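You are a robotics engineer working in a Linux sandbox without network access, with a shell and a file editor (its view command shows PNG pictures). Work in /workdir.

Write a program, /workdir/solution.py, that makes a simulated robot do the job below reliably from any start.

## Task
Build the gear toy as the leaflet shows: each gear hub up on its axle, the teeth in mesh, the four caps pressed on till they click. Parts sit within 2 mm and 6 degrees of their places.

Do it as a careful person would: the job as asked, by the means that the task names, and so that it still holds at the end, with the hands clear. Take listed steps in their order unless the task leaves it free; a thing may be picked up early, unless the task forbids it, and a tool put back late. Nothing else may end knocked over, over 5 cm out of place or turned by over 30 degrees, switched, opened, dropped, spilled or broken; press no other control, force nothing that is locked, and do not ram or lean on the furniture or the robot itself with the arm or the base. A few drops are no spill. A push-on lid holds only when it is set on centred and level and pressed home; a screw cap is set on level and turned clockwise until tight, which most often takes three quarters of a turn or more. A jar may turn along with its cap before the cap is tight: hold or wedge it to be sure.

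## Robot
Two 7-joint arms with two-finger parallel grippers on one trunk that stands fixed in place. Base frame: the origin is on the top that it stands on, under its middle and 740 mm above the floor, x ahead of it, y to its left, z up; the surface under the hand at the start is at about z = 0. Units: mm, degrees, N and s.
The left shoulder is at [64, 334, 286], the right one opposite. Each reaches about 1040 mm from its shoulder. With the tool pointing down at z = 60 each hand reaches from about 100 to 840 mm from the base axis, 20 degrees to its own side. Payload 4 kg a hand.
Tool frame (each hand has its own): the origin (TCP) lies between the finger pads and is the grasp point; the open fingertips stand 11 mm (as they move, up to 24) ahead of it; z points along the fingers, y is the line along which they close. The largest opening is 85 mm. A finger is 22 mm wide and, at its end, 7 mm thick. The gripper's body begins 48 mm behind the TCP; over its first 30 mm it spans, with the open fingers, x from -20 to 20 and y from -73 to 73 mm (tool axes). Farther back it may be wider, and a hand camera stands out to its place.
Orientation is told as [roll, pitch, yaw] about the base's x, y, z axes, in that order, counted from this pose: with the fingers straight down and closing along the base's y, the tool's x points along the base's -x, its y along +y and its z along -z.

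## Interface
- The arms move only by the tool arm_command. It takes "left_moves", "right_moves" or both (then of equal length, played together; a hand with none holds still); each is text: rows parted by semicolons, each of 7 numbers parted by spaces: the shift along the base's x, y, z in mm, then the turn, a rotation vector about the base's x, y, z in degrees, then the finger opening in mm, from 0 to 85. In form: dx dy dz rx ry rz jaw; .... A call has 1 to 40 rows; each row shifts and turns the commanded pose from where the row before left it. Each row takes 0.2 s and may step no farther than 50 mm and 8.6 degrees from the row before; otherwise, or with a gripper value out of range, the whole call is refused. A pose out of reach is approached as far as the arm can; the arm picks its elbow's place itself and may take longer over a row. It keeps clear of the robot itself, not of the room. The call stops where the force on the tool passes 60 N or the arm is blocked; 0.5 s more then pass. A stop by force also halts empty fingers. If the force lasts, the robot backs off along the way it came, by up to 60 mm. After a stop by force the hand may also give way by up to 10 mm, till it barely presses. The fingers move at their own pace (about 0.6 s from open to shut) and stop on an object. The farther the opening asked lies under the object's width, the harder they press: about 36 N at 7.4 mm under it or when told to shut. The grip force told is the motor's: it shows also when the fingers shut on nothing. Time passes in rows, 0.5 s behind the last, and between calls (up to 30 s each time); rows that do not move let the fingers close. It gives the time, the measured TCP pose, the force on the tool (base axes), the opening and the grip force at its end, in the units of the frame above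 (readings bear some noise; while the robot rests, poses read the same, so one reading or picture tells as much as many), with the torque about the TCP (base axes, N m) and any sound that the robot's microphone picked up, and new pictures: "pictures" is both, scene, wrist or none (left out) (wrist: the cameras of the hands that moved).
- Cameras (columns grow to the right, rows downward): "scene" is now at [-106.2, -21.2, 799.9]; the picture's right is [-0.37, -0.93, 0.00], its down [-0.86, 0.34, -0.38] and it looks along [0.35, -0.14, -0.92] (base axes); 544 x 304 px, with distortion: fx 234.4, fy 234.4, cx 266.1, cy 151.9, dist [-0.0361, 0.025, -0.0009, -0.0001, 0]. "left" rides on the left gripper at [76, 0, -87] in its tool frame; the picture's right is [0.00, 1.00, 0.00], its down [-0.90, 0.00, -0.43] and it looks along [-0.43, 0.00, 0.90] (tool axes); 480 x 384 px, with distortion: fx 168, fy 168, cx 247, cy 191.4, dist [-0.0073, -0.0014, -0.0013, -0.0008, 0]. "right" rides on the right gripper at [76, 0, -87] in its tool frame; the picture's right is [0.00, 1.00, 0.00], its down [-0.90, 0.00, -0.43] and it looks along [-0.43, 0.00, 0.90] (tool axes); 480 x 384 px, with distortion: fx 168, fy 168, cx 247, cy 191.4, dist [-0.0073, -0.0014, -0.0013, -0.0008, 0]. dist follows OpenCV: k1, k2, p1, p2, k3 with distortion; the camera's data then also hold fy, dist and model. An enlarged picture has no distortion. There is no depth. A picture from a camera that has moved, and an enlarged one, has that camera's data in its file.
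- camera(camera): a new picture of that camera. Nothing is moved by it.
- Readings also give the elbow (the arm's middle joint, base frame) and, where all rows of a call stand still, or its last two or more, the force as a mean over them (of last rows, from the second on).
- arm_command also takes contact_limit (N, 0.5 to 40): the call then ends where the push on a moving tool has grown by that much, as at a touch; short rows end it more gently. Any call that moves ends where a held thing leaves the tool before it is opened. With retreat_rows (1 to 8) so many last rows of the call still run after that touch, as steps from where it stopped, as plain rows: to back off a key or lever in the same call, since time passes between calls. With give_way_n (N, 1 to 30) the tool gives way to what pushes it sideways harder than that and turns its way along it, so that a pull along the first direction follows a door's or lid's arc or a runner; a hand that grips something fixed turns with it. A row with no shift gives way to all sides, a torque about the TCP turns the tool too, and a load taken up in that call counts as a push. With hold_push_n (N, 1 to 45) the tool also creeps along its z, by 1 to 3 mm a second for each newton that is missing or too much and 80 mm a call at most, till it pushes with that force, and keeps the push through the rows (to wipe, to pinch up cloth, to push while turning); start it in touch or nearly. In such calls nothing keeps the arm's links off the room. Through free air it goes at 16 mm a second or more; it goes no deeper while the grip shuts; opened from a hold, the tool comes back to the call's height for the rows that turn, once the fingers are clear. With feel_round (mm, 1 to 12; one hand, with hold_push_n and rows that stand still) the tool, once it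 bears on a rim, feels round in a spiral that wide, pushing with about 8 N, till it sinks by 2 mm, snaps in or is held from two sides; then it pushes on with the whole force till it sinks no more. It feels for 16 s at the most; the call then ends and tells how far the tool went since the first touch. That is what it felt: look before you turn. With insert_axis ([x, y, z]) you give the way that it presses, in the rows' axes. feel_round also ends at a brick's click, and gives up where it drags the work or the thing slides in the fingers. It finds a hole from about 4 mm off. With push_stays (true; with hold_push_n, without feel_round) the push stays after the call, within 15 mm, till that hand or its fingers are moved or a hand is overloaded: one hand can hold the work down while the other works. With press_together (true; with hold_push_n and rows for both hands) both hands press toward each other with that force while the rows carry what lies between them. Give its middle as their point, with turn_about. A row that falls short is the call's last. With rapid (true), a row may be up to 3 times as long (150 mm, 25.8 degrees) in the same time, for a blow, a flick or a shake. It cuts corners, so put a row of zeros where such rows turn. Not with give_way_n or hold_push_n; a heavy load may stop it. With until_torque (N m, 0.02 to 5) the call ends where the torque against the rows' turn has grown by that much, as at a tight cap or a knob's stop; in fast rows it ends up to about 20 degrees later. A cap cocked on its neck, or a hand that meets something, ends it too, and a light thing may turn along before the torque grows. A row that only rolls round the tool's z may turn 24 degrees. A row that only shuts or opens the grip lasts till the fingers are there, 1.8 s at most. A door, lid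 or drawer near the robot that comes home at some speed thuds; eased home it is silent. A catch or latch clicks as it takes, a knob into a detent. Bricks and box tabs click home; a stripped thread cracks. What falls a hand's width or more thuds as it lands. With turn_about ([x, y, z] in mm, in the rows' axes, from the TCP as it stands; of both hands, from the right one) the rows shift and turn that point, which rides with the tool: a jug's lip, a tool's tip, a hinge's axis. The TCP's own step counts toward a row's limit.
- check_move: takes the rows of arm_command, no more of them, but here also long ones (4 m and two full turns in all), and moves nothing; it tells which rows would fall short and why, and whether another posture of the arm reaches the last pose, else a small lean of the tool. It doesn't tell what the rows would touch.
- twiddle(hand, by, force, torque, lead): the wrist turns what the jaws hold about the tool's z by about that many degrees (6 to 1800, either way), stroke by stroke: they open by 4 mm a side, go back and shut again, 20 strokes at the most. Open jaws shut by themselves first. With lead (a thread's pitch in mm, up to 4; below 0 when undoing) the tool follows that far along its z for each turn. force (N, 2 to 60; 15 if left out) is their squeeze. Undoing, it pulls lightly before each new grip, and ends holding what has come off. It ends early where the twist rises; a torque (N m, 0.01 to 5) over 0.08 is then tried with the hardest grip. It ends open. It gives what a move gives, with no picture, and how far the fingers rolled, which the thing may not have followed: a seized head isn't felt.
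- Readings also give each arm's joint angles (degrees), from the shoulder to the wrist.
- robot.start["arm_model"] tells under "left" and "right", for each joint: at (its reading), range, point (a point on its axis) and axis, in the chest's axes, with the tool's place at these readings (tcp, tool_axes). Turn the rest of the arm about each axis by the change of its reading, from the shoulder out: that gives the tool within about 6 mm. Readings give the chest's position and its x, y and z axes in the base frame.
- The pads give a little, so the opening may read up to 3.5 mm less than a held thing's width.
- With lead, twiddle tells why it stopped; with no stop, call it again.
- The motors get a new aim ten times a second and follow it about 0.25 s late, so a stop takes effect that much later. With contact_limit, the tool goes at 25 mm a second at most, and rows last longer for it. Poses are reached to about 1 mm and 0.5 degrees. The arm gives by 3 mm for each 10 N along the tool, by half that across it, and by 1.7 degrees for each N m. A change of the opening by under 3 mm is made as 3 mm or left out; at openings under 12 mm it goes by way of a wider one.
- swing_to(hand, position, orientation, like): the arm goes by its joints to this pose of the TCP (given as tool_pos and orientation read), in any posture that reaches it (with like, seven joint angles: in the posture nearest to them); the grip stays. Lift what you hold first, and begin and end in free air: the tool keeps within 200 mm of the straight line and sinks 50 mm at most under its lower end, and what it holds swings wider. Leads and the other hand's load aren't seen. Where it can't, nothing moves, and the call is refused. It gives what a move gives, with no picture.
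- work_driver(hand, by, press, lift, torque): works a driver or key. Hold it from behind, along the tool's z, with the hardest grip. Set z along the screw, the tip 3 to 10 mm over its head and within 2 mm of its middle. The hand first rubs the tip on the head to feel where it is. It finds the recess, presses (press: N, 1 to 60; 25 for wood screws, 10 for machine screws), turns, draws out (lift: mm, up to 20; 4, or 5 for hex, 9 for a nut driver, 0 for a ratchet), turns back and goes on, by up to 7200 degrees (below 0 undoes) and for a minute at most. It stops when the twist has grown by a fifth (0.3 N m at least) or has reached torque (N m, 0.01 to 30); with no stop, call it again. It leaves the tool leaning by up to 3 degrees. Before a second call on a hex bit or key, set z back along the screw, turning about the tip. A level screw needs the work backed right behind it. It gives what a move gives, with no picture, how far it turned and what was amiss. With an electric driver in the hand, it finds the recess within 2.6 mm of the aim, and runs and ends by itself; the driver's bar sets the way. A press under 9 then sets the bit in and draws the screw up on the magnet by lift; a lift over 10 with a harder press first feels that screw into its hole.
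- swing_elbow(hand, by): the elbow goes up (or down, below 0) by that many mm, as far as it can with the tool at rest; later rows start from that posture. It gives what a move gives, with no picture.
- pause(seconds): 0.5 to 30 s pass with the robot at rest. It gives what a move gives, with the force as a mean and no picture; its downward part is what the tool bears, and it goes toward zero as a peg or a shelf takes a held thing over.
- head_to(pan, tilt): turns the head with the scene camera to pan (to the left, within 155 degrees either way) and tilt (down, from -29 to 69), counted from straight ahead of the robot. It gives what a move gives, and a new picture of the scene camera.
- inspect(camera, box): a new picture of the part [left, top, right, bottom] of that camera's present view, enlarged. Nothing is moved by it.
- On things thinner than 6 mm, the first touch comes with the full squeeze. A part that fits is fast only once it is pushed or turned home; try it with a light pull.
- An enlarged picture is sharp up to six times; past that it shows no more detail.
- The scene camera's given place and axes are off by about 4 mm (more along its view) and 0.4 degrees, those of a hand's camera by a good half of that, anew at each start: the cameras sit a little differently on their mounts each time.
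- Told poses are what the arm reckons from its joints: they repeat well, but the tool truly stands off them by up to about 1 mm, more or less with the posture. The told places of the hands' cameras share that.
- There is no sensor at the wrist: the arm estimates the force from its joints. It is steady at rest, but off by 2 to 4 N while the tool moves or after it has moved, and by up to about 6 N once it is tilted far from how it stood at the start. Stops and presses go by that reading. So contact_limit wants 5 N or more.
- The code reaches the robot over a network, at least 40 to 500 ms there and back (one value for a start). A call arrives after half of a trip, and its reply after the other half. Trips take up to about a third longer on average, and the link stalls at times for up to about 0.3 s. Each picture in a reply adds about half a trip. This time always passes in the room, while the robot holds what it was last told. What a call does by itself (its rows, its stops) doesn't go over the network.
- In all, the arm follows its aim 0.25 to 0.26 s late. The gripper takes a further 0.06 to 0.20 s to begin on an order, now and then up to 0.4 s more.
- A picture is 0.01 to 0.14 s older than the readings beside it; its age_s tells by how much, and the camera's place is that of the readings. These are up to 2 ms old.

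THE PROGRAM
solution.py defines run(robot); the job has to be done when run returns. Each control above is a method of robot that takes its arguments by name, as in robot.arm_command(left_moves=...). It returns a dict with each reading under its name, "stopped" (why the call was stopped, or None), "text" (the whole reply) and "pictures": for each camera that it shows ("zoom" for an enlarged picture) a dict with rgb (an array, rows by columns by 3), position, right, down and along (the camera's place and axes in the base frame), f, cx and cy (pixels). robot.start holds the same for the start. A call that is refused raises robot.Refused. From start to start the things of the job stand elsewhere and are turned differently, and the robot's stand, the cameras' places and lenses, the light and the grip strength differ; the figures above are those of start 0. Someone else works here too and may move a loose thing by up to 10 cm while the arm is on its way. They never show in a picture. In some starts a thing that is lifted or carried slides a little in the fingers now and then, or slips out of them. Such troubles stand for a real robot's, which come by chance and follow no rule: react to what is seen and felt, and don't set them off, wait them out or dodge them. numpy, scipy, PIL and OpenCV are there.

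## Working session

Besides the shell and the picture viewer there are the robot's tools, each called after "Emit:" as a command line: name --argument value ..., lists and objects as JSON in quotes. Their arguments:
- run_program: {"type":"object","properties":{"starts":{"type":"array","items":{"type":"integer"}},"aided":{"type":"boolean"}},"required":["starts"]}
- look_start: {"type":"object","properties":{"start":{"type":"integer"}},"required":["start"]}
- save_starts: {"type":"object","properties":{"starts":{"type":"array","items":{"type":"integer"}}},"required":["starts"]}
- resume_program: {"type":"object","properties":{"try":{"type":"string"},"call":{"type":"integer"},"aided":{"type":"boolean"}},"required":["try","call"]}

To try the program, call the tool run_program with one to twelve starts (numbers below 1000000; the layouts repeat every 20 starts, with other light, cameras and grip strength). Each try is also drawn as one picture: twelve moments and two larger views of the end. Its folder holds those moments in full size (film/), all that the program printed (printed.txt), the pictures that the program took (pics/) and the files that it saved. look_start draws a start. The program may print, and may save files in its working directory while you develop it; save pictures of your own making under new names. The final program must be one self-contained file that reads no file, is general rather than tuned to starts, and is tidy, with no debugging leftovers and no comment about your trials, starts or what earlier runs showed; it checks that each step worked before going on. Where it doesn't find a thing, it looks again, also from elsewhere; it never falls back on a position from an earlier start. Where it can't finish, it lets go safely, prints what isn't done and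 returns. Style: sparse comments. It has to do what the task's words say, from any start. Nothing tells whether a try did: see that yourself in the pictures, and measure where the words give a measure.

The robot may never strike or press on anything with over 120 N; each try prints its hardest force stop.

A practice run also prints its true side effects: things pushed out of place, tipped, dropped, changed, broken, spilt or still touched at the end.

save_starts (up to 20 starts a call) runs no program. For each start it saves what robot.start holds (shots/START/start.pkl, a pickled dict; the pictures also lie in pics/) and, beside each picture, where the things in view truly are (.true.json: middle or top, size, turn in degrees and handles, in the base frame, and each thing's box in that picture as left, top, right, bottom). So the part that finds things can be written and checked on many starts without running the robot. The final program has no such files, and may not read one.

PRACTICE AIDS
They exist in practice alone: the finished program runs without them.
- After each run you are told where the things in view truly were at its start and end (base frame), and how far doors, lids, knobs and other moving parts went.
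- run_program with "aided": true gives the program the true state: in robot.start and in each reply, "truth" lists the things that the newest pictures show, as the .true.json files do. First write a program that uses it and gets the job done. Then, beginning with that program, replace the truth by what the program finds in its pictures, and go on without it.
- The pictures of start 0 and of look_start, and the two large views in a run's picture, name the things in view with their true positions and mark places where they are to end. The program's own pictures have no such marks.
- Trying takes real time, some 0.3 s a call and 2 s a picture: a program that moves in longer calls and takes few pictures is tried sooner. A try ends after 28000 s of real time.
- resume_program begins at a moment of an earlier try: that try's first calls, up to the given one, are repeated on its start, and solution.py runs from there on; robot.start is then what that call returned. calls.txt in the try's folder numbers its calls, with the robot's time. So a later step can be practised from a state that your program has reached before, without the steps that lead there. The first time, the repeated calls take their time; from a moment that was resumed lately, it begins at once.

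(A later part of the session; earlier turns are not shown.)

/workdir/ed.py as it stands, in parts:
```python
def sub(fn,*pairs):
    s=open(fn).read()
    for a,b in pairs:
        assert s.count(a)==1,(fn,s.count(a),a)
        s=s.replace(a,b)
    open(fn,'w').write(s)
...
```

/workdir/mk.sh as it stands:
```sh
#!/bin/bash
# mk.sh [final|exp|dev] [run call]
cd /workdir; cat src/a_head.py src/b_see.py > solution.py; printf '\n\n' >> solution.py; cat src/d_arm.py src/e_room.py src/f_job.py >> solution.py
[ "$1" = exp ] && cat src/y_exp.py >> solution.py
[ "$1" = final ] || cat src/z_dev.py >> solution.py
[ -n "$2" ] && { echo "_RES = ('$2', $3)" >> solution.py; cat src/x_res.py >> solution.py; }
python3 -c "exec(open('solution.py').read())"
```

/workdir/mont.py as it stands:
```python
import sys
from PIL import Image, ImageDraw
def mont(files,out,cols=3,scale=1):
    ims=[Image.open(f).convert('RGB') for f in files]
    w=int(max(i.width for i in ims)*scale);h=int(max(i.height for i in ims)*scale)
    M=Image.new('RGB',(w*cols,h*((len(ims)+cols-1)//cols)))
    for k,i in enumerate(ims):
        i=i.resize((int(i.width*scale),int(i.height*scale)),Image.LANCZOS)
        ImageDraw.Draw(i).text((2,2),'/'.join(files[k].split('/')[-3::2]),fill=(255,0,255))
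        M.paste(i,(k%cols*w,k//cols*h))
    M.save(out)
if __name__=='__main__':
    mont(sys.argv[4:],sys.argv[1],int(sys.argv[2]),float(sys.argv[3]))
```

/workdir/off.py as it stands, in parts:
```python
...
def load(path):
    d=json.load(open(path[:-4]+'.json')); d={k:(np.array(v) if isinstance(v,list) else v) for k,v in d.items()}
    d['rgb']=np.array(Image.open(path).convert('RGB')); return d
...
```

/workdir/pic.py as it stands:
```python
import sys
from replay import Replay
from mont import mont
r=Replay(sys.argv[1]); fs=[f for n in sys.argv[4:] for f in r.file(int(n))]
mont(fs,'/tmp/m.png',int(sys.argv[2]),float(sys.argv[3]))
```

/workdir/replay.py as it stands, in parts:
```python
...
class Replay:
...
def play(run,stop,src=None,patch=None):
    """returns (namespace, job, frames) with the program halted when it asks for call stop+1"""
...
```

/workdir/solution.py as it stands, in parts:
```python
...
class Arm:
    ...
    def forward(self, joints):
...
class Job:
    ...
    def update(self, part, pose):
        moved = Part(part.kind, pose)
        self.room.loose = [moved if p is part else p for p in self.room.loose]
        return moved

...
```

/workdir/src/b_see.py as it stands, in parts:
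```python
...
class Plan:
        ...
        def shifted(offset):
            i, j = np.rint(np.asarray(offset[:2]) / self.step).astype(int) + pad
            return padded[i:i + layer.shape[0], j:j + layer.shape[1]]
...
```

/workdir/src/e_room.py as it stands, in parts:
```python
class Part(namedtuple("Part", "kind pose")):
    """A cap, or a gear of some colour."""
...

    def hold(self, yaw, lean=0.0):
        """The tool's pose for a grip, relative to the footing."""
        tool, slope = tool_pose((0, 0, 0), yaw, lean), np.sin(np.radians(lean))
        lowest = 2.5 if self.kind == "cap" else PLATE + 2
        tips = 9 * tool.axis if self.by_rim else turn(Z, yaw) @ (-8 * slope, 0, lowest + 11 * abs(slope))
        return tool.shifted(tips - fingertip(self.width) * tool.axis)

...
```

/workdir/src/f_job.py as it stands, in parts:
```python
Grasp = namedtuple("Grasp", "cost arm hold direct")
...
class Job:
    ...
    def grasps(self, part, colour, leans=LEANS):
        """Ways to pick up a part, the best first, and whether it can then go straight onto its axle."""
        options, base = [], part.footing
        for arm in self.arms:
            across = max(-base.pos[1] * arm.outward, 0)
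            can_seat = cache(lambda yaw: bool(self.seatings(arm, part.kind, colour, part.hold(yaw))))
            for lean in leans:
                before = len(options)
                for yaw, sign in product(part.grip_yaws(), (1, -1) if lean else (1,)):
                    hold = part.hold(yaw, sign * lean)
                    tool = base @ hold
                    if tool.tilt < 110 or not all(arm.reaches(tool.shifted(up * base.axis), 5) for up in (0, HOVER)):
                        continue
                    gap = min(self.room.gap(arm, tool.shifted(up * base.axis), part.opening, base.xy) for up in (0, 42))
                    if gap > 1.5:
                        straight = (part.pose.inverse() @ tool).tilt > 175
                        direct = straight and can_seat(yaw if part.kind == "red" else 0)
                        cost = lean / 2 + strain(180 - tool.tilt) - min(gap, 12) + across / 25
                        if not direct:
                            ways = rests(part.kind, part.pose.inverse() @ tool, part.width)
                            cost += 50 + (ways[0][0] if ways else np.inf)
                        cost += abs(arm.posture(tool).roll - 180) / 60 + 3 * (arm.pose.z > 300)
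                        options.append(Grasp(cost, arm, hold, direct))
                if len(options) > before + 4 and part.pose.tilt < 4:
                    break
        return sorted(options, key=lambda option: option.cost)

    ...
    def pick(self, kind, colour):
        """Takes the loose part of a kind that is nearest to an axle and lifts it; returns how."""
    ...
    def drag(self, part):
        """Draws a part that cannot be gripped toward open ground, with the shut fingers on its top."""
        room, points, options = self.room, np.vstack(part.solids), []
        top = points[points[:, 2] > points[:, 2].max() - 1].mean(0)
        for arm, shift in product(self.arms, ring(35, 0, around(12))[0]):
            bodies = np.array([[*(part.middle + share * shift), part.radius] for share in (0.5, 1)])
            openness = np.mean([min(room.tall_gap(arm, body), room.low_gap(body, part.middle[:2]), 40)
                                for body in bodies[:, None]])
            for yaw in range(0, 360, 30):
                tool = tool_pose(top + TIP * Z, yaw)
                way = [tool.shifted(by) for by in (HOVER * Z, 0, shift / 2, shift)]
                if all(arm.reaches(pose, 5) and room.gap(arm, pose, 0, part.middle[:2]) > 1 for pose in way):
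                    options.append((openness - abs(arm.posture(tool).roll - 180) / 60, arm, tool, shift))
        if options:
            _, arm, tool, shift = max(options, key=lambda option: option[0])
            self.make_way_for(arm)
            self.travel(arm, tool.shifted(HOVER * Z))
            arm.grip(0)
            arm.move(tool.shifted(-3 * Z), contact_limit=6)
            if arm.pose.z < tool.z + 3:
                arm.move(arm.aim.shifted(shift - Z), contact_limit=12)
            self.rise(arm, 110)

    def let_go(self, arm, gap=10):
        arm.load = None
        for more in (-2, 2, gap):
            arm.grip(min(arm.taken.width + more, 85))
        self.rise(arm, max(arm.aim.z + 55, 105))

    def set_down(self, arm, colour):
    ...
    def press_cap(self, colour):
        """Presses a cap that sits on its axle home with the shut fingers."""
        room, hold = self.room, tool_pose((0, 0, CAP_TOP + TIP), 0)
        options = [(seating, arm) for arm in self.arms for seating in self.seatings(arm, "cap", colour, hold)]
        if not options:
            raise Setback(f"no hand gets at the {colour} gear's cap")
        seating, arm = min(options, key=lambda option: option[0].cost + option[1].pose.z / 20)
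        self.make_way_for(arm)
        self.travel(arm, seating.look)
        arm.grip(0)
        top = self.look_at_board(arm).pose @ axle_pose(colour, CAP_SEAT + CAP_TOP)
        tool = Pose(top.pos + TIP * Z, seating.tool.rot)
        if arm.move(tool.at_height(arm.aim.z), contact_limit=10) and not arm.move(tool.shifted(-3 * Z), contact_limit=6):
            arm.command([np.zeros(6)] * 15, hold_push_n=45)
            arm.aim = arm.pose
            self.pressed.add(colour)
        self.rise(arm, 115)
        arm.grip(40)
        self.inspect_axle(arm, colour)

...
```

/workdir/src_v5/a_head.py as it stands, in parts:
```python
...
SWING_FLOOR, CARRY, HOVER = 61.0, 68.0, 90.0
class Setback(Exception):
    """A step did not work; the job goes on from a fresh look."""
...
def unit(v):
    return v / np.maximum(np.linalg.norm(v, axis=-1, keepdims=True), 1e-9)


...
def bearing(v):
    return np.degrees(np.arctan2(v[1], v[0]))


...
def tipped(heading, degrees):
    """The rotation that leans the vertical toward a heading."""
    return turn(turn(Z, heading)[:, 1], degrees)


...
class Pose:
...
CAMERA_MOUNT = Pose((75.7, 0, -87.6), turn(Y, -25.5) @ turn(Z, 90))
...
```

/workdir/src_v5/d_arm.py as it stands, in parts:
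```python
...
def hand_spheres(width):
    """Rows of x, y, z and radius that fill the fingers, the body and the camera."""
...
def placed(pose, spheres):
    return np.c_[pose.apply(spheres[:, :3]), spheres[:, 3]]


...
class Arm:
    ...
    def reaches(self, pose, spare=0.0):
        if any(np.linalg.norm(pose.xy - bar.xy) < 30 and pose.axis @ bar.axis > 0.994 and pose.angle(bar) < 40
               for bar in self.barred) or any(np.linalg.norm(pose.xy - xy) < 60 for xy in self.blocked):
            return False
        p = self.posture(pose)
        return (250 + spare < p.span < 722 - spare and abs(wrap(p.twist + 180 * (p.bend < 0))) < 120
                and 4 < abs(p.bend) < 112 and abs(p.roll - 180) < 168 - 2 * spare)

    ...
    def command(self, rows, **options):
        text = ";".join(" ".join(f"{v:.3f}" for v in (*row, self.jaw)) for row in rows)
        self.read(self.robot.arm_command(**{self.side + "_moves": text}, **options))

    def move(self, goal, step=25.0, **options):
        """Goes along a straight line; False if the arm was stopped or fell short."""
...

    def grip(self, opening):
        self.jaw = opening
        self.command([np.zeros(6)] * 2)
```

Emit:
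resume_program --try "021_start1" --call 152 --aided true

```text
start 1: the program ran to its end; ended at 614 s after 167 calls; force stops 0; side effects: none; picture: runs/022_start1/film.png
truly, at the start (base frame, mm): gear board middle [291.0, 27.0, 26.0], turned -103.0 degrees; red gear middle [381.0, -167.0, 17.0], turned 22.0 degrees; yellow gear middle [152.0, -163.0, 10.0], turned 114.0 degrees; blue gear middle [250.0, 281.0, 10.0], turned -66.0 degrees; green gear middle [484.0, 185.0, 10.0], turned 75.0 degrees; axle cap middle [422.0, 142.0, 9.0], turned 1.0 degrees; axle cap middle [241.0, 185.0, 9.0], turned 128.0 degrees; axle cap middle [484.0, 39.0, 9.0], turned -177.0 degrees; axle cap middle [300.0, -187.0, 9.0], turned 88.0 degrees; leaflet middle [629.0, 50.0, 133.0], turned -90.0 degrees; top plate middle [375.0, 535.0, 24.0], turned -86.0 degrees
truly, at the end (base frame, mm): gear board middle [291.0, 27.0, 26.0], turned -103.0 degrees; red gear middle [298.0, 88.0, 39.0], turned -103.0 degrees; yellow gear middle [392.0, 73.0, 14.0], turned -74.0 degrees; blue gear middle [250.0, 281.0, 10.0], turned -66.0 degrees; green gear middle [484.0, 185.0, 10.0], turned 75.0 degrees; axle cap middle [422.0, 142.0, 9.0], turned 1.0 degrees; axle cap middle [241.0, 185.0, 9.0], turned 128.0 degrees; axle cap middle [484.0, 39.0, 9.0], turned -177.0 degrees; axle cap middle [300.0, -187.0, 9.0], turned 88.0 degrees; lantern rib middle [410.0, 673.0, 75.0], turned -90.0 degrees; lantern rib middle [365.0, 673.0, 75.0], turned -90.0 degrees; lantern rib middle [320.0, 673.0, 75.0], turned -90.0 degrees; top plate middle [375.0, 535.0, 24.0], turned -86.0 degrees; white base middle [311.0, -825.0, 18.0], turned -92.0 degrees; leaflet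 middle [629.0, 850.0, 133.0], turned -90.0 degrees
Setback: the red part is not in the fingers
Setback: the yellow part is not in the fingers
Setback: no hand gets at the yellow part
Setback: no hand gets at the yellow part
Setback: no hand gets at the yellow part
Setback: the yellow part is not where it was
Setback: the yellow part is not where it was
Setback: the yellow part is not where it was
Setback: the yellow part is not where it was
Not done: the yellow gear, the blue gear, the green gear, the red gear's cap, the yellow gear's cap, the blue gear's cap, the green gear's cap
calls 319 time 614.3 cpu 70
```

```bash
cd /workdir && awk '/> drag/,0' runs/022_start1/trace.txt | grep -vE "scene_|take_stock|look_at_(board|gear)|inspect_axle|face_board|posture" | cut -c1-200 | sed 's/(arr,[a-z,]*)//' | head -40; grep TRUTH runs/022_start1/trace.txt | tail -1 | cut -c1-150
```

```text
   #174 > drag yellow[384.97 64.75 21.69 y11.0 r48.6]
    #174 > travel left [381.27 79.01 152.33 y-30.0 r0.0] 
    #177 t353.6 arm_command STOP stopped in row 5 (left hand): contact
   ! no hand gets at the yellow part
  ! no hand gets at the yellow part
 #179 > survey
  #179 > travel left [403.94 571.10 340.00 y125.0 r0.0] 
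   TRUTH gear board [291, 27, 26] t0; red gear [298, 88, 39] t0; yellow gear [383, 72, 14] t131; blue gear [250, 281, 10] t0; green gear [484, 185, 10] t0; axle cap [422, 142, 9] t0; axle cap [241, 18
   #189 > travel right [319.94 79.61 124.44 y60.0 r0.0] 
  #194 > search
   #194 > travel right [403.94 -570.70 340.00 y-125.0 r0.0] 
   #196 > travel left [419.62 44.75 170.00 y-30.0 r0.0] 
   #201 > identify left yellow [378.74  69.5    8.  ]  = Fit([385.14 64.41 21.79 y11.0 r48.6] 1.00 n137)
 #202 > fit_part yellow yellow
  #202 > pick yellow yellow
   #202 > drag yellow[385.14 64.41 21.79 y11.0 r48.6]
    #202 > travel left [381.43 78.65 152.45 y-30.0 r0.0] 
   ! no hand gets at the yellow part
  ! no hand gets at the yellow part
 #207 > survey
  #207 > travel left [403.94 571.10 340.00 y125.0 r0.0] 
   TRUTH gear board [291, 27, 26] t0; red gear [298, 88, 39] t0; yellow gear [392, 73, 14] t131; blue gear [250, 281, 10] t0; green gear [484, 185, 10] t0; axle cap [422, 142, 9] t0; axle cap [241, 18
   #217 > travel left [332.36 -14.79 124.44 y-45.0 r0.0] 
  #223 > search
   #223 > travel left [419.78 44.41 170.00 y-30.0 r0.0] 
   #227 > identify left yellow [390.95  72.78   8.  ]  = Fit([396.95 67.88 21.61 y2.2 r48.4] 1.00 n137)
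 #228 > fit_part yellow yellow
  #228 > pick yellow yellow
   #228 > travel left [403.94 571.10 340.00 y125.0 r0.0] 
   #230 > travel right [391.01 72.08 120.98 y147.8 r24.0] 
   #234 > spot right yellow[396.95 67.88 21.61 y2.2 r48.4]
    ! the yellow part is not where it was
   ! the yellow part is not where it was
  ! the yellow part is not where it was
 #235 > survey
  #235 > travel right [403.94 -570.70 340.00 y-125.0 r0.0] 
   TRUTH gear board [291, 27, 26] t0; red gear [298, 88, 39] t0; yellow gear [392, 73, 14] t131; blue gear [250, 281, 10] t0; green gear [484, 185, 10] t0; axle cap [422, 142, 9] t0; axle cap [241, 18
   #245 > travel left [332.36 -14.78 124.45 y-45.0 r0.0] 
  #250 > search
   #250 > travel left [431.60 47.88 170.00 y-30.0 r0.0] 
   TRUTH gear board [291, 27, 26] t0; red gear [298, 88, 39] t0; yellow gear [392, 73, 14] t131; blue gear [250, 281, 10] t0; green gear [484, 185, 10
```

```bash
cd /workdir && python3 - <<'E'
import pickle,glob
rec=pickle.load(open('/workdir/runs/022_start1/rec.pkl','rb'))
for n in [*range(175,180),*range(203,208)]:
    r=rec[n][2]
    print(n,rec[n][0],r.get('left_width'),r.get('left_force'),r.get('left_tool_pos'))
E
python3 pic.py runs/022_start1 2 0.9 227 228 235 254 2>&1 | tail -1
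```

```text
175 arm_command 85.1 [1.2, 0.5, 0.3] [381.7, 79.9, 152.2]
176 arm_command 0.0 [1.2, 0.5, 0.4] [381.7, 79.8, 152.0]
177 arm_command 0.0 [1.6, 1.9, 1.1] [381.2, 80.0, 61.0]
178 arm_command 0.0 [0.2, 0.9, 2.0] [416.6, 80.5, 59.4]
179 arm_command 0.0 [0.8, 1.9, 0.1] [416.3, 79.6, 110.4]
203 arm_command 85.1 [2.4, 0.9, 1.0] [381.4, 79.6, 153.1]
204 arm_command 0.0 [2.5, 0.8, 0.8] [381.6, 79.7, 152.8]
205 arm_command 0.0 [0.9, 1.5, 4.9] [381.3, 79.6, 61.1]
206 arm_command 0.0 [1.0, 1.1, 1.3] [416.4, 79.7, 58.7]
207 arm_command 0.0 [0.9, 1.6, 0.1] [416.7, 79.6, 110.5]
```

View /tmp/m.png

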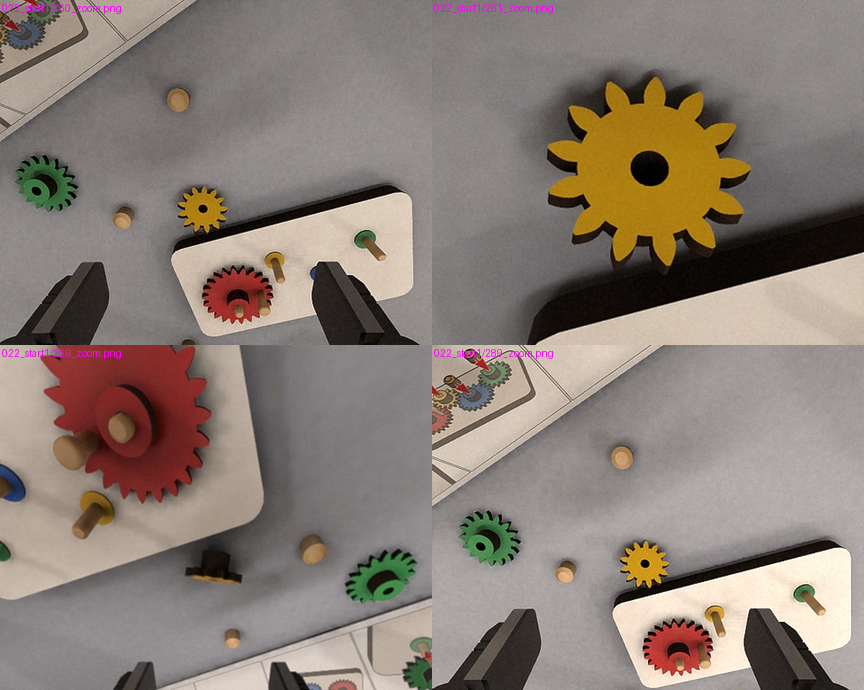

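```bash
cd /workdir && python3 - <<'E'
from ed import *
f='src/f_job.py'
sub(f,('''                arm.move(arm.aim.shifted(shift - Z), contact_limit=12)
''','''                arm.push(5)
                arm.move(arm.aim.shifted(shift), step=4, hold_push_n=5)
'''),
('''            arm.command([np.zeros(6)] * 15, hold_push_n=45)
            arm.aim = arm.pose
''','''            arm.push(45)
'''),
('''                    if tool.tilt < 110 or not all(arm.reaches(tool.shifted(up * base.axis), 5) for up in (0, HOVER)):
                        continue
''','''                    ends = tool, tool.shifted(HOVER * base.axis)
                    if tool.tilt < 110 or not all(part.shows_to(end) and arm.reaches(end, 5) for end in ends):
                        continue
'''))
sub('src/d_arm.py',('''    def grip(self, opening):''','''    def push(self, force):
        self.command([np.zeros(6)] * 15, hold_push_n=force)
        self.aim = self.pose

    def grip(self, opening):'''))
sub('src/e_room.py',('''    def hold(self, yaw''','''    def shows_to(self, tool):
        """A gear is not made out edge on."""
        return self.kind == "cap" or abs(unit((tool @ CAMERA_MOUNT).pos - self.middle) @ self.pose.axis) > 0.4

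    def hold(self, yaw'''))
E
./mk.sh exp 021_start1 152
```

```text
(no output)
```

Emit:
resume_program --try "021_start1" --call 152 --aided true

```text
start 1: the program ran to its end; ended at 770 s after 326 calls; force stops 0; side effects: none; picture: runs/023_start1/film.png
truly, at the start (base frame, mm): gear board middle [291.0, 27.0, 26.0], turned -103.0 degrees; red gear middle [381.0, -167.0, 17.0], turned 22.0 degrees; yellow gear middle [152.0, -163.0, 10.0], turned 114.0 degrees; blue gear middle [250.0, 281.0, 10.0], turned -66.0 degrees; green gear middle [484.0, 185.0, 10.0], turned 75.0 degrees; axle cap middle [422.0, 142.0, 9.0], turned 1.0 degrees; axle cap middle [241.0, 185.0, 9.0], turned 128.0 degrees; axle cap middle [484.0, 39.0, 9.0], turned -177.0 degrees; axle cap middle [300.0, -187.0, 9.0], turned 88.0 degrees; leaflet middle [629.0, 50.0, 133.0], turned -90.0 degrees; top plate middle [375.0, 535.0, 24.0], turned -86.0 degrees
truly, at the end (base frame, mm): gear board middle [291.0, 28.0, 26.0], turned -103.0 degrees; red gear middle [298.0, 88.0, 39.0], turned -103.0 degrees; yellow gear middle [315.0, 38.0, 32.0], turned -127.0 degrees; blue gear middle [280.0, 6.0, 32.0], turned -70.0 degrees; green gear middle [295.0, -45.0, 32.0], turned -177.0 degrees; axle cap middle [316.0, 38.0, 52.0], turned 2.0 degrees; axle cap middle [298.0, 88.0, 52.0], turned 131.0 degrees; axle cap middle [295.0, -45.0, 52.0], turned -156.0 degrees; axle cap middle [279.0, 6.0, 52.0], turned 107.0 degrees; lantern rib middle [410.0, 673.0, 75.0], turned -90.0 degrees; lantern rib middle [365.0, 673.0, 75.0], turned -90.0 degrees; lantern rib middle [320.0, 673.0, 75.0], turned -90.0 degrees; top plate middle [375.0, 535.0, 24.0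], turned -86.0 degrees; white base middle [311.0, -825.0, 18.0], turned -92.0 degrees; leaflet middle [629.0, 850.0, 133.0], turned -90.0 degrees; lantern base middle [335.0, 850.0, 78.0], turned -90.0 degrees
Setback: the red part is not in the fingers
Setback: the yellow part is not in the fingers
Setback: no hand gets at the yellow part
Setback: no hand gets at the yellow part
The toy is built.
calls 478 time 770.2 cpu 50
```

```bash
cd /workdir && python3 summ.py runs/023* | cut -c1-500 | sed -n 6,12p; grep TRUTH runs/023_start1/trace.txt | cut -c60-110;  awk '/> drag/,/> fit_part blue/' runs/023_start1/trace.txt | grep -E "#[0-9]+ t[0-9]|< pick|free_spot|measure" | cut -c1-250
```

```text
 #152 yel: ! no hand gets at the yellow part => z27.4 y-108 0.04 S id(1.00 z21.81 48.6)
 #174 yel: ! no hand gets at the yellow part => z27.8 y-113 0.07 S id(1.00 z21.64 48.4)
 #201 yel: id(1.00 z21.81 48.4) c DOWN R(0.07 z27.8 y-113) id1.00 id1.00 c R(0.99 -0.83 0.31 32.06) 25.1 R(1.00 z47.2 y56) 0.3 => z22.6 y-99 1.00
 #261 blu: id0.98 c R(0.97 -0.33 0.32 32.05) 24.6 R(0.97 z46.6 y-13) 0.5 => z22.8 y-108 0.97
 #292 gre: id1.00 c L(0.99 -0.15 -0.03 29.41) 25.1 L(0.99 z47.0 y115) 0.3 => z22.8 y-110 1.00 cap 44.66 0.23
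 #328 cap: id1.00 c R(1.00 -0.33 0.42 25.76) 3.5 SNAP -0.3 => z22.9 y-103 1.00 cap 44.18 1.00
 #359 cap: id1.00 c L(0.97 -0.19 0.02 26.00) 3.5 SNAP -0.3 => z23.0 y-99 0.93 cap 43.61 1.00
17] t0; yellow gear [152, -163, 10] t0; blue gear [
] t0; yellow gear [152, -163, 10] t0; blue gear [25
] t0; yellow gear [383, 72, 14] t131; blue gear [25
] t0; yellow gear [383, 72, 14] t131; blue gear [25
] t0; yellow gear [392, 70, 14] t131; blue gear [25
    #177 t353.5 arm_command STOP stopped in row 5 (left hand): contact
    #211 > measure right yellow[396.26 64.95 21.81 y2.9 r48.4] () = Fit([395.97 65.11 21.51 y2.9 r48.5] 1.00 n137)
    #214 > measure right yellow[395.97 65.11 21.51 y2.9 r48.5] (view) = Fit([395.98 65.12 21.78 y3.0 r48.6] 1.00 n137)
  < pick = Grasp(113 right [3.38 0.60 11.96 y-170.0 r16.0] False) yellow[2.93 0.00 11.10 y-48.6 r[-12.42 -63.28]]
   #217 > free_spot right yellow () = ([400.00 0.00 20.92 y73.2 r[-64.54 -28.8 ]],yellow[398.24 2.20 0.00 y102.2 r[ 0. -0.]])
   #222 t430.3 arm_command STOP stopped in row 4 (right hand): contact
    #237 > measure right yellow[418.45 -11.85 1.16 y-0.4 r[ 0.1  -0.13]] () = Fit([418.53 -12.08 1.13 y-0.4 r[ 0.16 -0.18]] 1.00 n163)
    #240 > measure right yellow[418.53 -12.08 1.13 y-0.4 r[ 0.16 -0.18]] (view) = Fit([418.36 -12.25 0.66 y-0.4 r[ 0.12 -0.15]] 1.00 n143)
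  < pick = Grasp(-12 right [0.00 0.00 32.00 y45.0 r0.0] True) yellow[-0.30 -0.00 31.29 y45.3 r0.2]
```

```bash
cd /workdir && cp src/y_exp.py src/y_drop.py && cat > src/y_exp.py <<'E'


_done = set()
def _once(*key):
    new = key not in _done; _done.add(key); return new
def _rests(kind, hold, width):
    options = []
    for tilt in (135, 125, 115, 105):
        rest = Pose(rot=tipped(bearing(hold.axis), tilt))
        if 180 - (rest @ hold).tilt < 72:
            hand, bottom = placed(rest @ hold, hand_spheres(round(width + 18))), Part(kind, rest).bottom
            options.append((-tilt / 10, rest.shifted(max(-bottom, 4 - (hand[:, 2] - hand[:, 3]).min()) * Z)))
    return options
_fit, _plain_rests, _grasps = Job.fit_part, rests, Job.grasps
def _flip(self, kind, colour):
    global rests
    def grasps(part, colour, leans=None):
        if part.pose.tilt > 5: return [Grasp(0, None, None, False)]
        return _grasps(self, part, colour, [57])
    rests, self.grasps = _rests, grasps
    try:
        grasp = self.pick(kind, colour); self.set_down(grasp.arm, colour)
        self.lost_at = self.room.loose[-1].pose.xy
    finally:
        rests = _plain_rests; del self.grasps
    raise Setback('FLIPPED')
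def _fit_part(self, kind, colour):
    if kind != 'cap' and _once('flip', kind): _flip(self, kind, colour)
    return _fit(self, kind, colour)
Job.fit_part = _fit_part
_cap = Job.seat_cap
def _seat_cap(self, arm, seat, colour):
    if colour in ('red', 'blue', 'yellow') and _once('press', colour): return self.let_go(arm, 6)
    return _cap(self, arm, seat, colour)
Job.seat_cap = _seat_cap
E
./mk.sh exp
```

```text
(no output)
```

Emit:
run_program --starts '[2,3,10]' --aided true

```text
start 2: the program ran to its end; ended at 1044 s after 827 calls; force stops 0; side effects: none; picture: runs/024_start2/film.png
truly, at the start (base frame, mm): gear board middle [280.0, 51.0, 26.0], turned -177.0 degrees; red gear middle [197.0, -237.0, 17.0], turned -108.0 degrees; yellow gear middle [308.0, -208.0, 10.0], turned -49.0 degrees; blue gear middle [251.0, 251.0, 10.0], turned -15.0 degrees; green gear middle [382.0, 261.0, 10.0], turned 53.0 degrees; axle cap middle [481.0, 305.0, 9.0], turned 165.0 degrees; axle cap middle [383.0, 406.0, 9.0], turned 140.0 degrees; axle cap middle [393.0, -300.0, 9.0], turned -7.0 degrees; axle cap middle [307.0, -73.0, 9.0], turned 43.0 degrees; leaflet middle [550.0, -37.0, 133.0], turned -90.0 degrees; top plate middle [325.0, 535.0, 24.0], turned -86.0 degrees; lantern rib middle [360.0, 673.0, 75.0], turned -90.0 degrees; lantern rib middle [315.0, 673.0, 75.0], turned -90.0 degrees
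truly, at the end (base frame, mm): gear board middle [282.0, 143.0, 26.0], turned -173.0 degrees; red gear middle [341.0, 157.0, 39.0], turned -173.0 degrees; yellow gear middle [300.0, 123.0, 32.0], turned -58.0 degrees; blue gear middle [257.0, 146.0, 32.0], turned -82.0 degrees; green gear middle [216.0, 114.0, 32.0], turned 179.0 degrees; axle cap middle [341.0, 156.0, 52.0], turned 173.0 degrees; axle cap middle [257.0, 146.0, 52.0], turned 84.0 degrees; axle cap middle [215.0, 114.0, 52.0], turned 53.0 degrees; axle cap middle [300.0, 123.0, 52.0], turned 125.0 degrees; lantern rib middle [360.0, 673.0, 75.0], turned -90.0 degrees; lantern rib middle [315.0, 673.0, 75.0], turned -90.0 degrees; lantern rib middle [270.0, 673.0, 75.0], turned -90.0 degrees; top plate middle [325.0, 535.0, 24.0], turned -86.0 degrees; leaflet middle [579.0, 850.0, 133.0], turned -90.0 degrees; white base middle [261.0, -825.0, 18.0], turned -92.0 degrees; lantern base middle [285.0, 850.0, 78.0], turned -90.0 degrees
Setback: FLIPPED
Setback: the part cannot be set down
Setback: no hand gets at the blue part
Setback: the part cannot be set down
The toy is built.
calls 827 time 1043.7 cpu 94

start 3: the program ran to its end; ended at 1472 s after 1379 calls; force stops 0; side effects: none; picture: runs/024_start3/film.png
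truly, at the start (base frame, mm): gear board middle [215.0, -42.0, 26.0], turned 124.0 degrees; red gear middle [381.0, -197.0, 17.0], turned 177.0 degrees; yellow gear middle [258.0, -231.0, 10.0], turned 43.0 degrees; blue gear middle [402.0, 95.0, 10.0], turned 124.0 degrees; green gear middle [275.0, 218.0, 10.0], turned -123.0 degrees; axle cap middle [144.0, 131.0, 9.0], turned -167.0 degrees; axle cap middle [174.0, 172.0, 9.0], turned 0.0 degrees; axle cap middle [412.0, -10.0, 9.0], turned -68.0 degrees; axle cap middle [461.0, -263.0, 9.0], turned 134.0 degrees; leaflet middle [573.0, 23.0, 133.0], turned -90.0 degrees; top plate middle [325.0, 485.0, 24.0], turned -86.0 degrees
truly, at the end (base frame, mm): gear board middle [215.0, -41.0, 26.0], turned 125.0 degrees; red gear middle [254.0, -88.0, 39.0], turned 125.0 degrees; yellow gear middle [206.0, -67.0, 32.0], turned -67.0 degrees; blue gear middle [206.0, -18.0, 32.0], turned -66.0 degrees; green gear middle [159.0, 4.0, 32.0], turned 90.0 degrees; axle cap middle [206.0, -67.0, 53.0], turned 137.0 degrees; axle cap middle [206.0, -18.0, 52.0], turned -11.0 degrees; axle cap middle [255.0, -88.0, 52.0], turned -78.0 degrees; axle cap middle [159.0, 4.0, 52.0], turned -166.0 degrees; lantern rib middle [360.0, 623.0, 75.0], turned -90.0 degrees; lantern rib middle [315.0, 623.0, 75.0], turned -90.0 degrees; lantern rib middle [270.0, 623.0, 75.0], turned -90.0 degrees; top plate middle [325.0, 485.0, 24.0], turned -86.0 degrees; leaflet middle [579.0, 800.0, 133.0], turned -90.0 degrees
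Setback: the part cannot be set down
Setback: the part cannot be set down
Setback: the part cannot be set down
Setback: the part cannot be set down
Setback: the part cannot be set down
Setback: the part cannot be set down
Setback: the part cannot be set down
Setback: the part cannot be set down
Setback: the part cannot be set down
The toy is built.
calls 1379 time 1472.0 cpu 192

start 10: the program ran to its end; ended at 982 s after 605 calls; force stops 0; side effects: none; picture: runs/024_start10/film.png
truly, at the start (base frame, mm): gear board middle [286.0, 81.0, 26.0], turned 71.0 degrees; red gear middle [137.0, -150.0, 17.0], turned -104.0 degrees; yellow gear middle [196.0, -265.0, 10.0], turned 118.0 degrees; blue gear middle [235.0, 279.0, 10.0], turned -76.0 degrees; green gear middle [431.0, -33.0, 10.0], turned -89.0 degrees; axle cap middle [462.0, 65.0, 9.0], turned -106.0 degrees; axle cap middle [362.0, 274.0, 9.0], turned 167.0 degrees; axle cap middle [343.0, -184.0, 9.0], turned -44.0 degrees; axle cap middle [354.0, -244.0, 9.0], turned 60.0 degrees; leaflet middle [598.0, 142.0, 133.0], turned -90.0 degrees
truly, at the end (base frame, mm): 
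Setback: FLIPPED
Setback: FLIPPED
Setback: the part cannot be set down
Setback: the part cannot be set down
Setback: the part cannot be set down
Setback: the part cannot be set down
Setback: the part cannot be set down
Setback: the part cannot be set down
Setback: the part cannot be set down
Not done: the yellow gear, the blue gear, the green gear, the red gear's cap, the yellow gear's cap, the blue gear's cap, the green gear's cap
calls 605 time 981.7 cpu 194
```

```bash
cd /workdir; python3 summ.py runs/024* | sed -E 's/( [LR]\([^)]*\))( [LR]\([^)]*\)){2,}/\1../g' | cut -c1-420
```

```text
== runs/024_start10
S
 #41 red: id1.00 c DOWN ! the left arm found no way REF ! the left arm found no way ! FLIPPED => z21.6 y63 0.02 S id(1.00 z23.76 25.0)
 #87 red: id(1.00 z23.07 23.3) c DOWN L(0.02 z21.6 y63) id(0.98 z23.68 24.5) id(1.00 z23.12 23.3) c DOWN L(0.02 z21.6 y63) id(0.97 z23.73 24.7) ! the right arm found no way id(1.00 z22.52 23.8) c DOWN R(0.02 z21.6 y63) id(0.96 z23.93 24.9) id(1.00 z22.85 23.9) c DOWN L(0.02 z21.6 y63) id(0.97 z24.21 24.9) id(0.96 z23.54 24.7) c DOWN REF REF REF ! the left arm found no way REF L(0.02 z21.6 y63) id0.98 id0.96 c L(0.95 
 #288 yel: id0.99 c DOWN ! FLIPPED => z28.2 y79 0.05 S
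 #325 yel: id(0.96 z21.33 0.5) id(0.98 z21.88 0.2) c DOWN REF ! the right arm found no way REF REF REF REF ! the right arm found no way REF REF REF ! the right arm found no way REF REF REF REF ! the right arm found no way REF REF REF REF ! the right arm found no way REF REF REF REF ! the right arm found no way REF REF REF REF ! the right arm found no way REF REF REF REF ! the right arm found no way REF REF REF REF ! 
== runs/024_start2
S
 #42 red: id1.00 c DOWN ! FLIPPED => z29.1 y54 0.02 S id(1.00 z23.16 24.2)
 #85 red: id(1.00 z23.20 24.5) c DOWN R(0.02 z29.1 y54) id(1.00 z22.56 24.8) id(1.00 z22.94 24.3) c DOWN R(0.02 z29.1 y54) id(1.00 z22.92 24.7) id(1.00 z23.56 25.1) c DOWN R(0.02 z29.1 y54) id(1.00 z22.95 24.7) id(1.00 z23.11 24.6) c DOWN REF REF REF REF ! the right arm found no way REF REF REF REF ! the right arm found no way REF REF REF REF ! the right arm found no way REF REF REF REF ! the right arm found no way R
 #275 yel: id1.00 c DOWN REF ! the right arm found no way REF REF REF REF ! the right arm found no way REF REF REF REF ! the right arm found no way REF REF REF REF ! the right arm found no way REF REF REF REF ! the right arm found no way REF REF REF REF ! the right arm found no way REF REF REF REF ! the right arm found no way REF REF REF REF ! the right arm found no way REF REF REF REF ! the right arm found no way RE
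 #420 yel: id1.00 c R(0.99 -0.14 -0.22 31.53) 25.2 R(0.99 z47.5 y-3) 0.4 => z22.6 y-169 1.00
 #454 blu: ! no hand gets at the blue part => z18.6 y-176 0.03 S id1.00
 #475 blu: id1.00 c R(0.99 -0.14 -0.25 31.15) 25.2 R(1.00 z46.9 y-64) 0.3 => z22.8 y-177 0.99
 #509 gre: ! the left arm found no way id1.00 c DOWN REF REF REF REF ! the right arm found no way REF ! the right arm found no way REF REF REF ! the right arm found no way REF REF REF REF ! the right arm found no way REF REF REF REF ! the right arm found no way REF REF REF REF ! the right arm found no way REF REF REF REF ! the right arm found no way REF REF REF REF ! the right arm found no way REF REF REF REF ! the r
 #641 gre: id1.00 c L(0.96 -0.23 0.03 31.48) 25.0 L(0.95 z47.2 y43) 0.1 => z22.8 y178 1.00 cap 44.67 0.10
 #676 cap: id1.00 c L(0.97 0.16 0.09 26.17) 3.4 => z22.9 y-173 1.00 cap 45.08 1.00 PRESS SNAP => z22.9 y-173 1.00 cap 43.79 1.00
 #712 cap: id1.00 c L(1.00 0.45 0.12 26.28) 2.8 => z23.1 y-169 0.92 cap 44.69 1.00 PRESS SNAP => z23.0 y-169 1.00 cap 43.49 0.93
 #749 cap: id1.00 c L(1.00 -0.04 0.12 26.30) 3.1 => z23.1 y-177 0.99 cap 45.24 0.98 PRESS SNAP => z23.1 y-177 0.99 cap 43.77 1.00
 #785 cap: id1.00 c R(1.00 0.27 -0.21 25.57) 3.4 -2.7 -3.0 SNAP -3.3 => z23.1 y179 0.96 cap 44.04 1.00
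 CRANK => z22.9 y-173 1.00
== runs/024_start3
S
 #38 red: id1.00 c DOWN REF ! the right arm found no way REF REF REF REF ! the right arm found no way REF REF REF REF ! the right arm found no way REF REF REF REF ! the right arm found no way REF REF REF REF ! the right arm found no way REF REF REF REF ! the right arm found no way REF REF REF REF ! the right arm found no way REF REF REF REF ! the right arm found no way REF REF REF REF ! the right arm found no way REF
 #201 red: id0.98 c R(1.00 -0.02 0.07 31.54) 25.9 R(0.99 z47.6 y124) 0.5 => z22.6 y124 1.00
 #230 yel: id1.00 c DOWN REF ! the right arm found no way REF REF REF REF ! the right arm found no way REF REF REF REF ! the right arm found no way REF REF REF REF ! the right arm found no way REF REF REF REF ! the right arm found no way REF REF REF REF ! the right arm found no way REF REF REF REF ! the right arm found no way REF REF REF REF ! the right arm found no way REF REF REF REF ! the right arm found no way RE
 #462 yel: id0.95 c L(1.00 -0.80 0.24 32.78) 25.6 L(1.00 z47.8 y17) 0.1 => z23.0 y128 1.00
 #493 blu: id0.97 c DOWN REF ! the left arm found no way REF ! the left arm found no way REF REF REF REF ! the left arm found no way REF REF REF REF ! the left arm found no way REF REF REF REF ! the left arm found no way REF ! the left arm found no way REF REF ! the left arm found no way REF REF REF REF ! the left arm found no way REF REF REF REF ! the left arm found no way REF REF REF REF ! the left arm found no way
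 #914 blu: id0.90 c L(0.91 -0.22 0.18 31.71) 24.3 L(0.90 z46.3 y-30) 0.9 => z23.4 y124 0.93
 #945 gre: id0.97 c DOWN REF ! the left arm found no way REF ! the left arm found no way REF REF REF REF ! the left arm found no way REF REF REF REF ! the left arm found no way REF REF REF REF ! the left arm found no way REF REF REF REF ! the left arm found no way REF REF REF REF ! the left arm found no way REF REF REF REF ! the left arm found no way REF REF REF REF ! the left arm found no way REF REF REF REF ! the l
 #1203 gre: id0.91 c L(0.96 0.24 0.39 31.02) 24.9 L(0.98 z46.6 y22) 0.3 => z22.7 y135 0.98 cap 48.45 0.22
 #1234 cap: id1.00 c L(0.94 0.10 0.25 26.35) 3.2 => z22.9 y125 0.98 cap 45.87 1.00 PRESS SNAP => z22.9 y125 0.99 cap 44.48 1.00
 #1270 cap: id1.00 c R(0.97 -0.30 0.14 26.41) 3.5 => z23.3 y127 0.91 cap 45.13 0.98 PRESS SNAP => z23.3 y127 1.00 cap 44.94 1.00
 #1309 cap: id1.00 c R(1.00 -0.43 0.16 26.00) 3.2 => z23.1 y124 0.98 cap 45.11 1.00 PRESS SNAP => z23.3 y124 0.98 cap 44.17 1.00
 #1345 cap: id0.98 c R(0.97 -0.21 0.15 25.99) 4.0 SNAP -0.5 => z22.7 y135 0.97 cap 43.76 1.00
 CRANK => z22.8 y125 1.00
```

```bash
cd /workdir && grep -h REFUSED runs/024*/trace.txt | sed 's/.*} //' | sed -E 's/[0-9.]+/N/g' | sort | uniq -c | sort -rn | head -5; grep -m4 "look_at_board" runs/024_start2/trace.txt | cut -c1-150;  grep TRUTH runs/024_start2/trace.txt | cut -c1-80 | head -3; awk '/^ *#325 > fit_part/,0' runs/024_start10/trace.txt | grep -E "< pick|free_spot|travel|REFUSED" | head -14 | cut -c1-330 | sed -E 's/([0-9]\.[0-9])[0-9]+/\1/g'; echo;  awk '/^ *#87 > fit_part/,/^ *#288/' runs/024_start10/trace.txt | grep -E "< pick|free_spot|< spot|STOP" | head -24 | cut -c1-200
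```

```text
   1384 it found no way there; nothing moved
   #12 > look_at_board left (15,15,8,0.60,0.60,6) = Fit([278.92 55.44 1.51 y-176.7 r[-0.31  0.22]] 0.99 n292)
   #17 > look_at_board left (15,15,8,0.60,0.60,6) = Fit([283.18 52.56 1.06 y-176.7 r[ 0.28 -0.01]] 0.99 n292)
   #20 > look_at_board left (15,15,8,0.60,0.60,6) = Fit([279.14 48.15 1.36 y-176.7 r[-0.15 -0.25]] 0.99 n296)
   #27 > look_at_board right (15,15,8,0.60,0.60,6) = Fit([278.08 50.12 -6.79 y-176.3 r[-0.06  0.1 ]] 0.99 n294)
   TRUTH gear board [280, 51, 26] t0; red gear [197, -237, 17] t0; yellow gear [
   TRUTH gear board [280, 51, 26] t0; red gear [222, -211, 7] t155; yellow gear 
   TRUTH gear board [282, 144, 26] t0; red gear [342, 157, 39] t0; yellow gear [
   #325 > travel right [403.8 -570.9 340.0 y-125.0 r0.0] 
   #327 > travel left [203.2 -177.4 122.0 y-78.8 r0.0] 
   #332 > travel left [403.8 570.9 340.0 y125.0 r0.0] 
   #334 > travel right [206.3 -181.4 112.9 y146.2 r68.0] 
  < pick = Grasp(194 right [9.5 -6.4 4.6 y146.2 r68.0] False) yellow[2.5 0.0 11.0 y133.8 r[-14.5 -66.6]]
   #349 > free_spot right yellow () = ([220.0 -180.0 21.1 y77.1 r[65.2 26.9]],yellow[221.6 -182.2 0.0 y104.7 r[ 0. -0.]])
   #349 > travel right [216.7 -175.5 98.9 y126.2 r42.2]
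    #351 REFUSED swing_to {'hand': 'right', 'position': [217.8, -176.0, 148.8], 'orientation': [-4.1e-11, -42.2, -53.7], 'like': [83.7, 26.6, 0.0, 127.8, 30.6, 62.9, 19.0]} 
   #351 > free_spot right yellow () = ([220.0 -180.0 21.1 y57.0 r[70.5  2.8]],yellow[220.7 -182.7 0.0 y84.6 r[-0. -0.]])
   #351 > travel right [218.4 -174.6 98.9 y106.1 r42.2]
    #352 REFUSED swing_to {'hand': 'right', 'position': [291.1, -0.5, 349.4], 'orientation': [0.0, 0.0, -112.1], 'like': [54.8, 12.3, 0.0, 84.5, -0.0, 83.1, 12.9]} it found no way there; nothing moved
    #353 REFUSED swing_to {'hand': 'right', 'position': [291.1, -0.5, 349.4], 'orientation': [0.0, 0.0, -149.4], 'like': [54.9, 12.3, 0.0, 84.5, -0.0, 83.1, -24.3]} it found no way there; nothing moved
    #354 REFUSED swing_to {'hand': 'right', 'position': [219.5, -175.2, 349.4], 'orientation': [-4.1e-11, -42.2, -73.8], 'like': [73.9, 10.7, 0.0, 101.6, 21.6, 104.0, 30.4]} it found no 
    #355 REFUSED swing_to {'hand': 'right', 'position': [219.5, -175.2, 359.8], 'orientation': [-4.1e-11, -42.2, -73.8], 'like': [73.9, 10.2, 0.0, 100.3, 21.8, 105.8, 31.2]

   < spot = red[177.17 -165.87 23.07 y3.4 r23.3]
  < pick = Grasp(349 left [0.00 0.00 5.45 y170.0 r0.0] False) red[1.34 -0.00 2.84 y-65.8 r[ -0.42 -24.04]]
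   #102 > free_spot left red () = ([190.00 -150.00 33.00 y0.3 r0.0],red[190.00 -150.00 33.00 y0.3 r0.0])
   < spot = red[194.00 -157.19 23.68 y8.0 r24.5]
   < spot = red[195.34 -158.29 23.12 y7.4 r23.3]
  < pick = Grasp(349 left [0.00 0.00 5.45 y170.0 r0.0] False) red[1.08 -0.00 3.28 y-65.6 r[ -0.43 -24.02]]
   #137 > free_spot left red () = ([190.00 -150.00 33.00 y4.2 r0.0],red[190.00 -150.00 33.00 y4.2 r0.0])
   < spot = red[197.36 -156.31 23.73 y5.1 r24.7]
   < spot = red[199.10 -156.49 22.52 y5.0 r23.8]
  < pick = Grasp(344 right [-0.75 -0.13 5.40 y-170.0 r8.0] False) red[0.87 0.00 3.01 y-1.7 r[ -0.01 -16.04]]
   #169 > free_spot right red () = ([190.00 -120.00 33.00 y-35.1 r0.0],red[190.00 -120.00 33.00 y-35.1 r0.0])
   < spot = red[190.14 -126.95 23.93 y-3.5 r24.9]
   < spot = red[191.69 -127.49 22.85 y-4.0 r23.9]
  < pick = Grasp(347 left [0.00 0.00 5.45 y-170.0 r0.0] False) red[0.94 0.00 3.14 y-79.7 r[ -0.19 -23.66]]
   #199 > free_spot left red () = ([190.00 -120.00 33.00 y-23.2 r0.0],red[190.00 -120.00 33.00 y-23.2 r0.0])
   < spot = red[183.48 -136.98 24.21 y-8.5 r24.9]
   < spot = red[185.05 -137.45 23.54 y-8.8 r24.7]
  < pick = Grasp(132 left [3.85 0.00 3.85 y180.0 r45.0] False) red[2.22 -0.00 4.25 y-95.0 r[  5.65 -69.61]]
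   #235 > free_spot left red () = ([190.00 -120.00 33.76 y-6.9 r[-69.99  -3.39]],red[190.09 -117.18 0.00 y-16.2 r[-0. -0.]])
   #239 > free_spot left red () = ([190.00 -120.00 33.76 y13.1 r[-64.61 -27.12]],red[189.12 -117.32 0.00 y3.8 r[-0.  0.]])
   < spot = red[191.68 -138.67 1.32 y-97.0 r[ 0.05 -0.2 ]]
   < spot = red[190.95 -140.60 1.36 y-97.4 r[-0.11  0.05]]
  < pick = Grasp(-3 left [0.00 0.00 32.00 y-0.0 r0.0] True) red[0.07 0.00 31.32 y0.1 r0.5]
```

```bash
cd /workdir && grep -E "look_at_board|STOP" runs/024_start2/trace.txt | awk '{print $1,$3,$4,$7,$8,$9,$10}' | sed -n 7,16p; cat > t12.py <<'E'
import pickle,sys,numpy as np
np.set_printoptions(precision=0,suppress=True,linewidth=200)
from replay import *
g,job,fr=play('runs/024_start10',10,src='solution.py'); globals().update(g)
for run in ('024_start10','024_start2','024_start3'):
  rec=pickle.load(open(f'runs/{run}/rec.pkl','rb')); last={}; shown=0; seen=set(); arms={a.side:a for a in Job(Replay('runs/'+run)).arms}
  for n,(name,k,r) in enumerate(rec):
    if name=='swing_to' and k['hand'] in last:
        j0=np.array(last[k['hand']]); j1=np.array(k['like']); arm=arms[k['hand']]
        P=np.array([arm.forward(j)[0].pos for j in np.linspace(j0,j1,30)])
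        d=unit(P[-1]-P[0]); t=np.clip((P-P[0])@d,0,np.linalg.norm(P[-1]-P[0])); dev=np.linalg.norm(P-P[0]-t[:,None]*d,axis=1).max(); sink=min(P[0,2],P[-1,2])-P[:,2].min()
        key=(tuple(j0.round()),isinstance(r,str))
        if (isinstance(r,str) and sum(k2==key for k2 in seen)<1 or not isinstance(r,str) and (dev>150 or abs(j0[5])<40)) and shown<9:
            shown+=1; seen.add(key); print(run[4:],n,'REF' if isinstance(r,str) else 'ok ',j0,j1,'dev',round(dev),'sink',round(sink))
    if not isinstance(r,str):
        for s in arms:
            if s+'_joint angles' in r: last[s]=r[s+'_joint angles']
print(Replay('runs/024_start2').start['arm_model']['right']['range'])
E
python3 t12.py
```

```text
#78 look_at_board right 50.82 0.30 y-176.4 r[-0.09
#155 arm_command STOP row 4 (right hand):
#225 arm_command STOP row 4 (right hand):
#256 look_at_board right 142.68 0.22 y-173.0 r[0.07
#262 look_at_board right 142.60 0.56 y-173.0 r[-0.08
#266 look_at_board right 142.60 0.44 y-173.0 r[-0.08
#418 look_at_board left 144.36 -0.18 y-173.2 r[-0.02
#439 look_at_board right 143.30 0.34 y-173.0 r[
#444 look_at_board right 143.36 0.33 y-173.0 r[-0.1
#468 look_at_board left 144.72 0.04 y-173.1 r[-0.04
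start10 15 ok  [ 37.  19.   1. 123.  -0.  38. -81.] [ 47.  25.   0. 112.  -0.  43.  -2.] dev 3 sink 0
start10 21 ok  [ 55.  20.  -4. 122.   2.  39.  76.] [-35.  15.   0.  80.  -0.  86. -90.] dev 142 sink 0
start10 34 ok  [66. 34. -4. 96.  3. 50. 79.] [-35.  15.   0.  83.  -0.  82. -90.] dev 184 sink 0
start10 43 ok  [ -4.  -1.  -9. 101.  -0.  80. -89.] [ 47.  43.   0. 125.  87. -55. -15.] dev 304 sink 3
start10 57 REF [ 45.  40.  -2. 124.  90. -54. -19.] [ 55.  25.   0. 109.  -0.  46. -38.] dev 160 sink 25
start10 58 ok  [ 45.  40.  -2. 124.  90. -54. -19.] [ 55.  25.   0. 109.  -0.  46. -32.] dev 160 sink 25
start10 68 ok  [ 47.  61.   1.  82. -54.  89. -31.] [-35.  15.   0.  80.  -0.  86. -90.] dev 187 sink 0
start10 78 ok  [-32.  15.   4.  83.  -1.  82. -89.] [61. 40.  0. 84. -0. 56. -1.] dev 173 sink 0
start10 90 ok  [-36.  15.  -1.  82.   0.  82. -90.] [ 76.  38.   0.  90.  -0.  52. -12.] dev 219 sink 0
start2 16 ok  [ 43.  22.   0. 119.  -0.  40. -87.] [ 51.  28.   0. 108.  -0.  44.  -6.] dev 3 sink 0
start2 22 ok  [ 61.  22.  -0. 119.  -0.  39.  88.] [-35.  15.   0.  80.   0.  86. -90.] dev 155 sink 0
start2 35 ok  [ 66.  31.  -3. 102.   2.  47.  80.] [-35.  15.   0.  83.   0.  82. -90.] dev 178 sink 0
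start2 44 ok  [ 53.  13.  -3.  86.   1.  81. -90.] [ 49.  49.   0. 100. 102. -58. -36.] dev 296 sink 0
start2 57 ok  [ 47.  52.  -3. 100. 101. -56. -33.] [ 55.  25.   0. 109.  -0.  46. -32.] dev 207 sink 0
start2 67 ok  [  47.   51.   -2.  122. -115.   63.   -6.] [-35.  15.   0.  83.   0.  82. -90.] dev 165 sink 0
start2 76 ok  [-36.  15.  -0.  83.  -0.  82. -90.] [60. 36.  0. 91.  0. 53.  0.] dev 164 sink 0
start2 106 ok  [  59.   15.   -0.  138.   17.   30. -122.] [ -1.  42.   0. 126. 141. -66.  -9.] dev 194 sink 21
start2 112 ok  [  -1.   11.   -0.  111.  144. -102.  -37.] [ 39.  16.   0. 133.  -8.  38. -30.] dev 335 sink 0
start3 20 ok  [ 73.  26.  -4. 112.   2.  42.  87.] [-35.  15.   0.  83.  -0.  82. -90.] dev 194 sink 0
start3 25 ok  [ 50.  19.  -2. 123.   1.  38. -82.] [ 61.  25.   0. 113.  -0.  42.  -1.] dev 3 sink 0
start3 31 ok  [ 72.  20.   1. 122.  -1.  38.  79.] [-35.  15.   0.  83.  -0.  82. -90.] dev 176 sink 0
start3 40 ok  [ -1.  -1.  -7. 101.  -0.  79. -90.] [  74.    2.    0.  127. -121.  -76.   52.] dev 281 sink 3
start3 55 REF [  73.   26.   -0.  140. -107.  -60.   15.] [55. 12.  0. 83. -0. 85. 21.] dev 244 sink 29
start3 131 REF [  72.   17.   -1.  137. -113.  -65.   29.] [ -3.  25.   0. 113. -35.  66. 139.] dev 176 sink 26
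start3 176 ok  [  72.    9.   -2.  132. -118.  -70.   41.] [  1.  23.   0. 103. -35.  74. 130.] dev 202 sink 5
start3 197 ok  [-36.  15.  -1.  79.   0.  86. -90.] [ 61.  25.   0. 113.  -0.  42.  -1.] dev 156 sink 0
start3 215 ok  [ 29.  28.   1. 115.  -1.  38. -71.] [ 40.  20.   0. 131.   0.  30.  84.] dev 5 sink 0
[[-175.0, 175.0], [-126.0, 126.0], [-175.0, 175.0], [2.0, 145.0], [-175.0, 175.0], [-117.0, 117.0], [-175.0, 175.0]]
```

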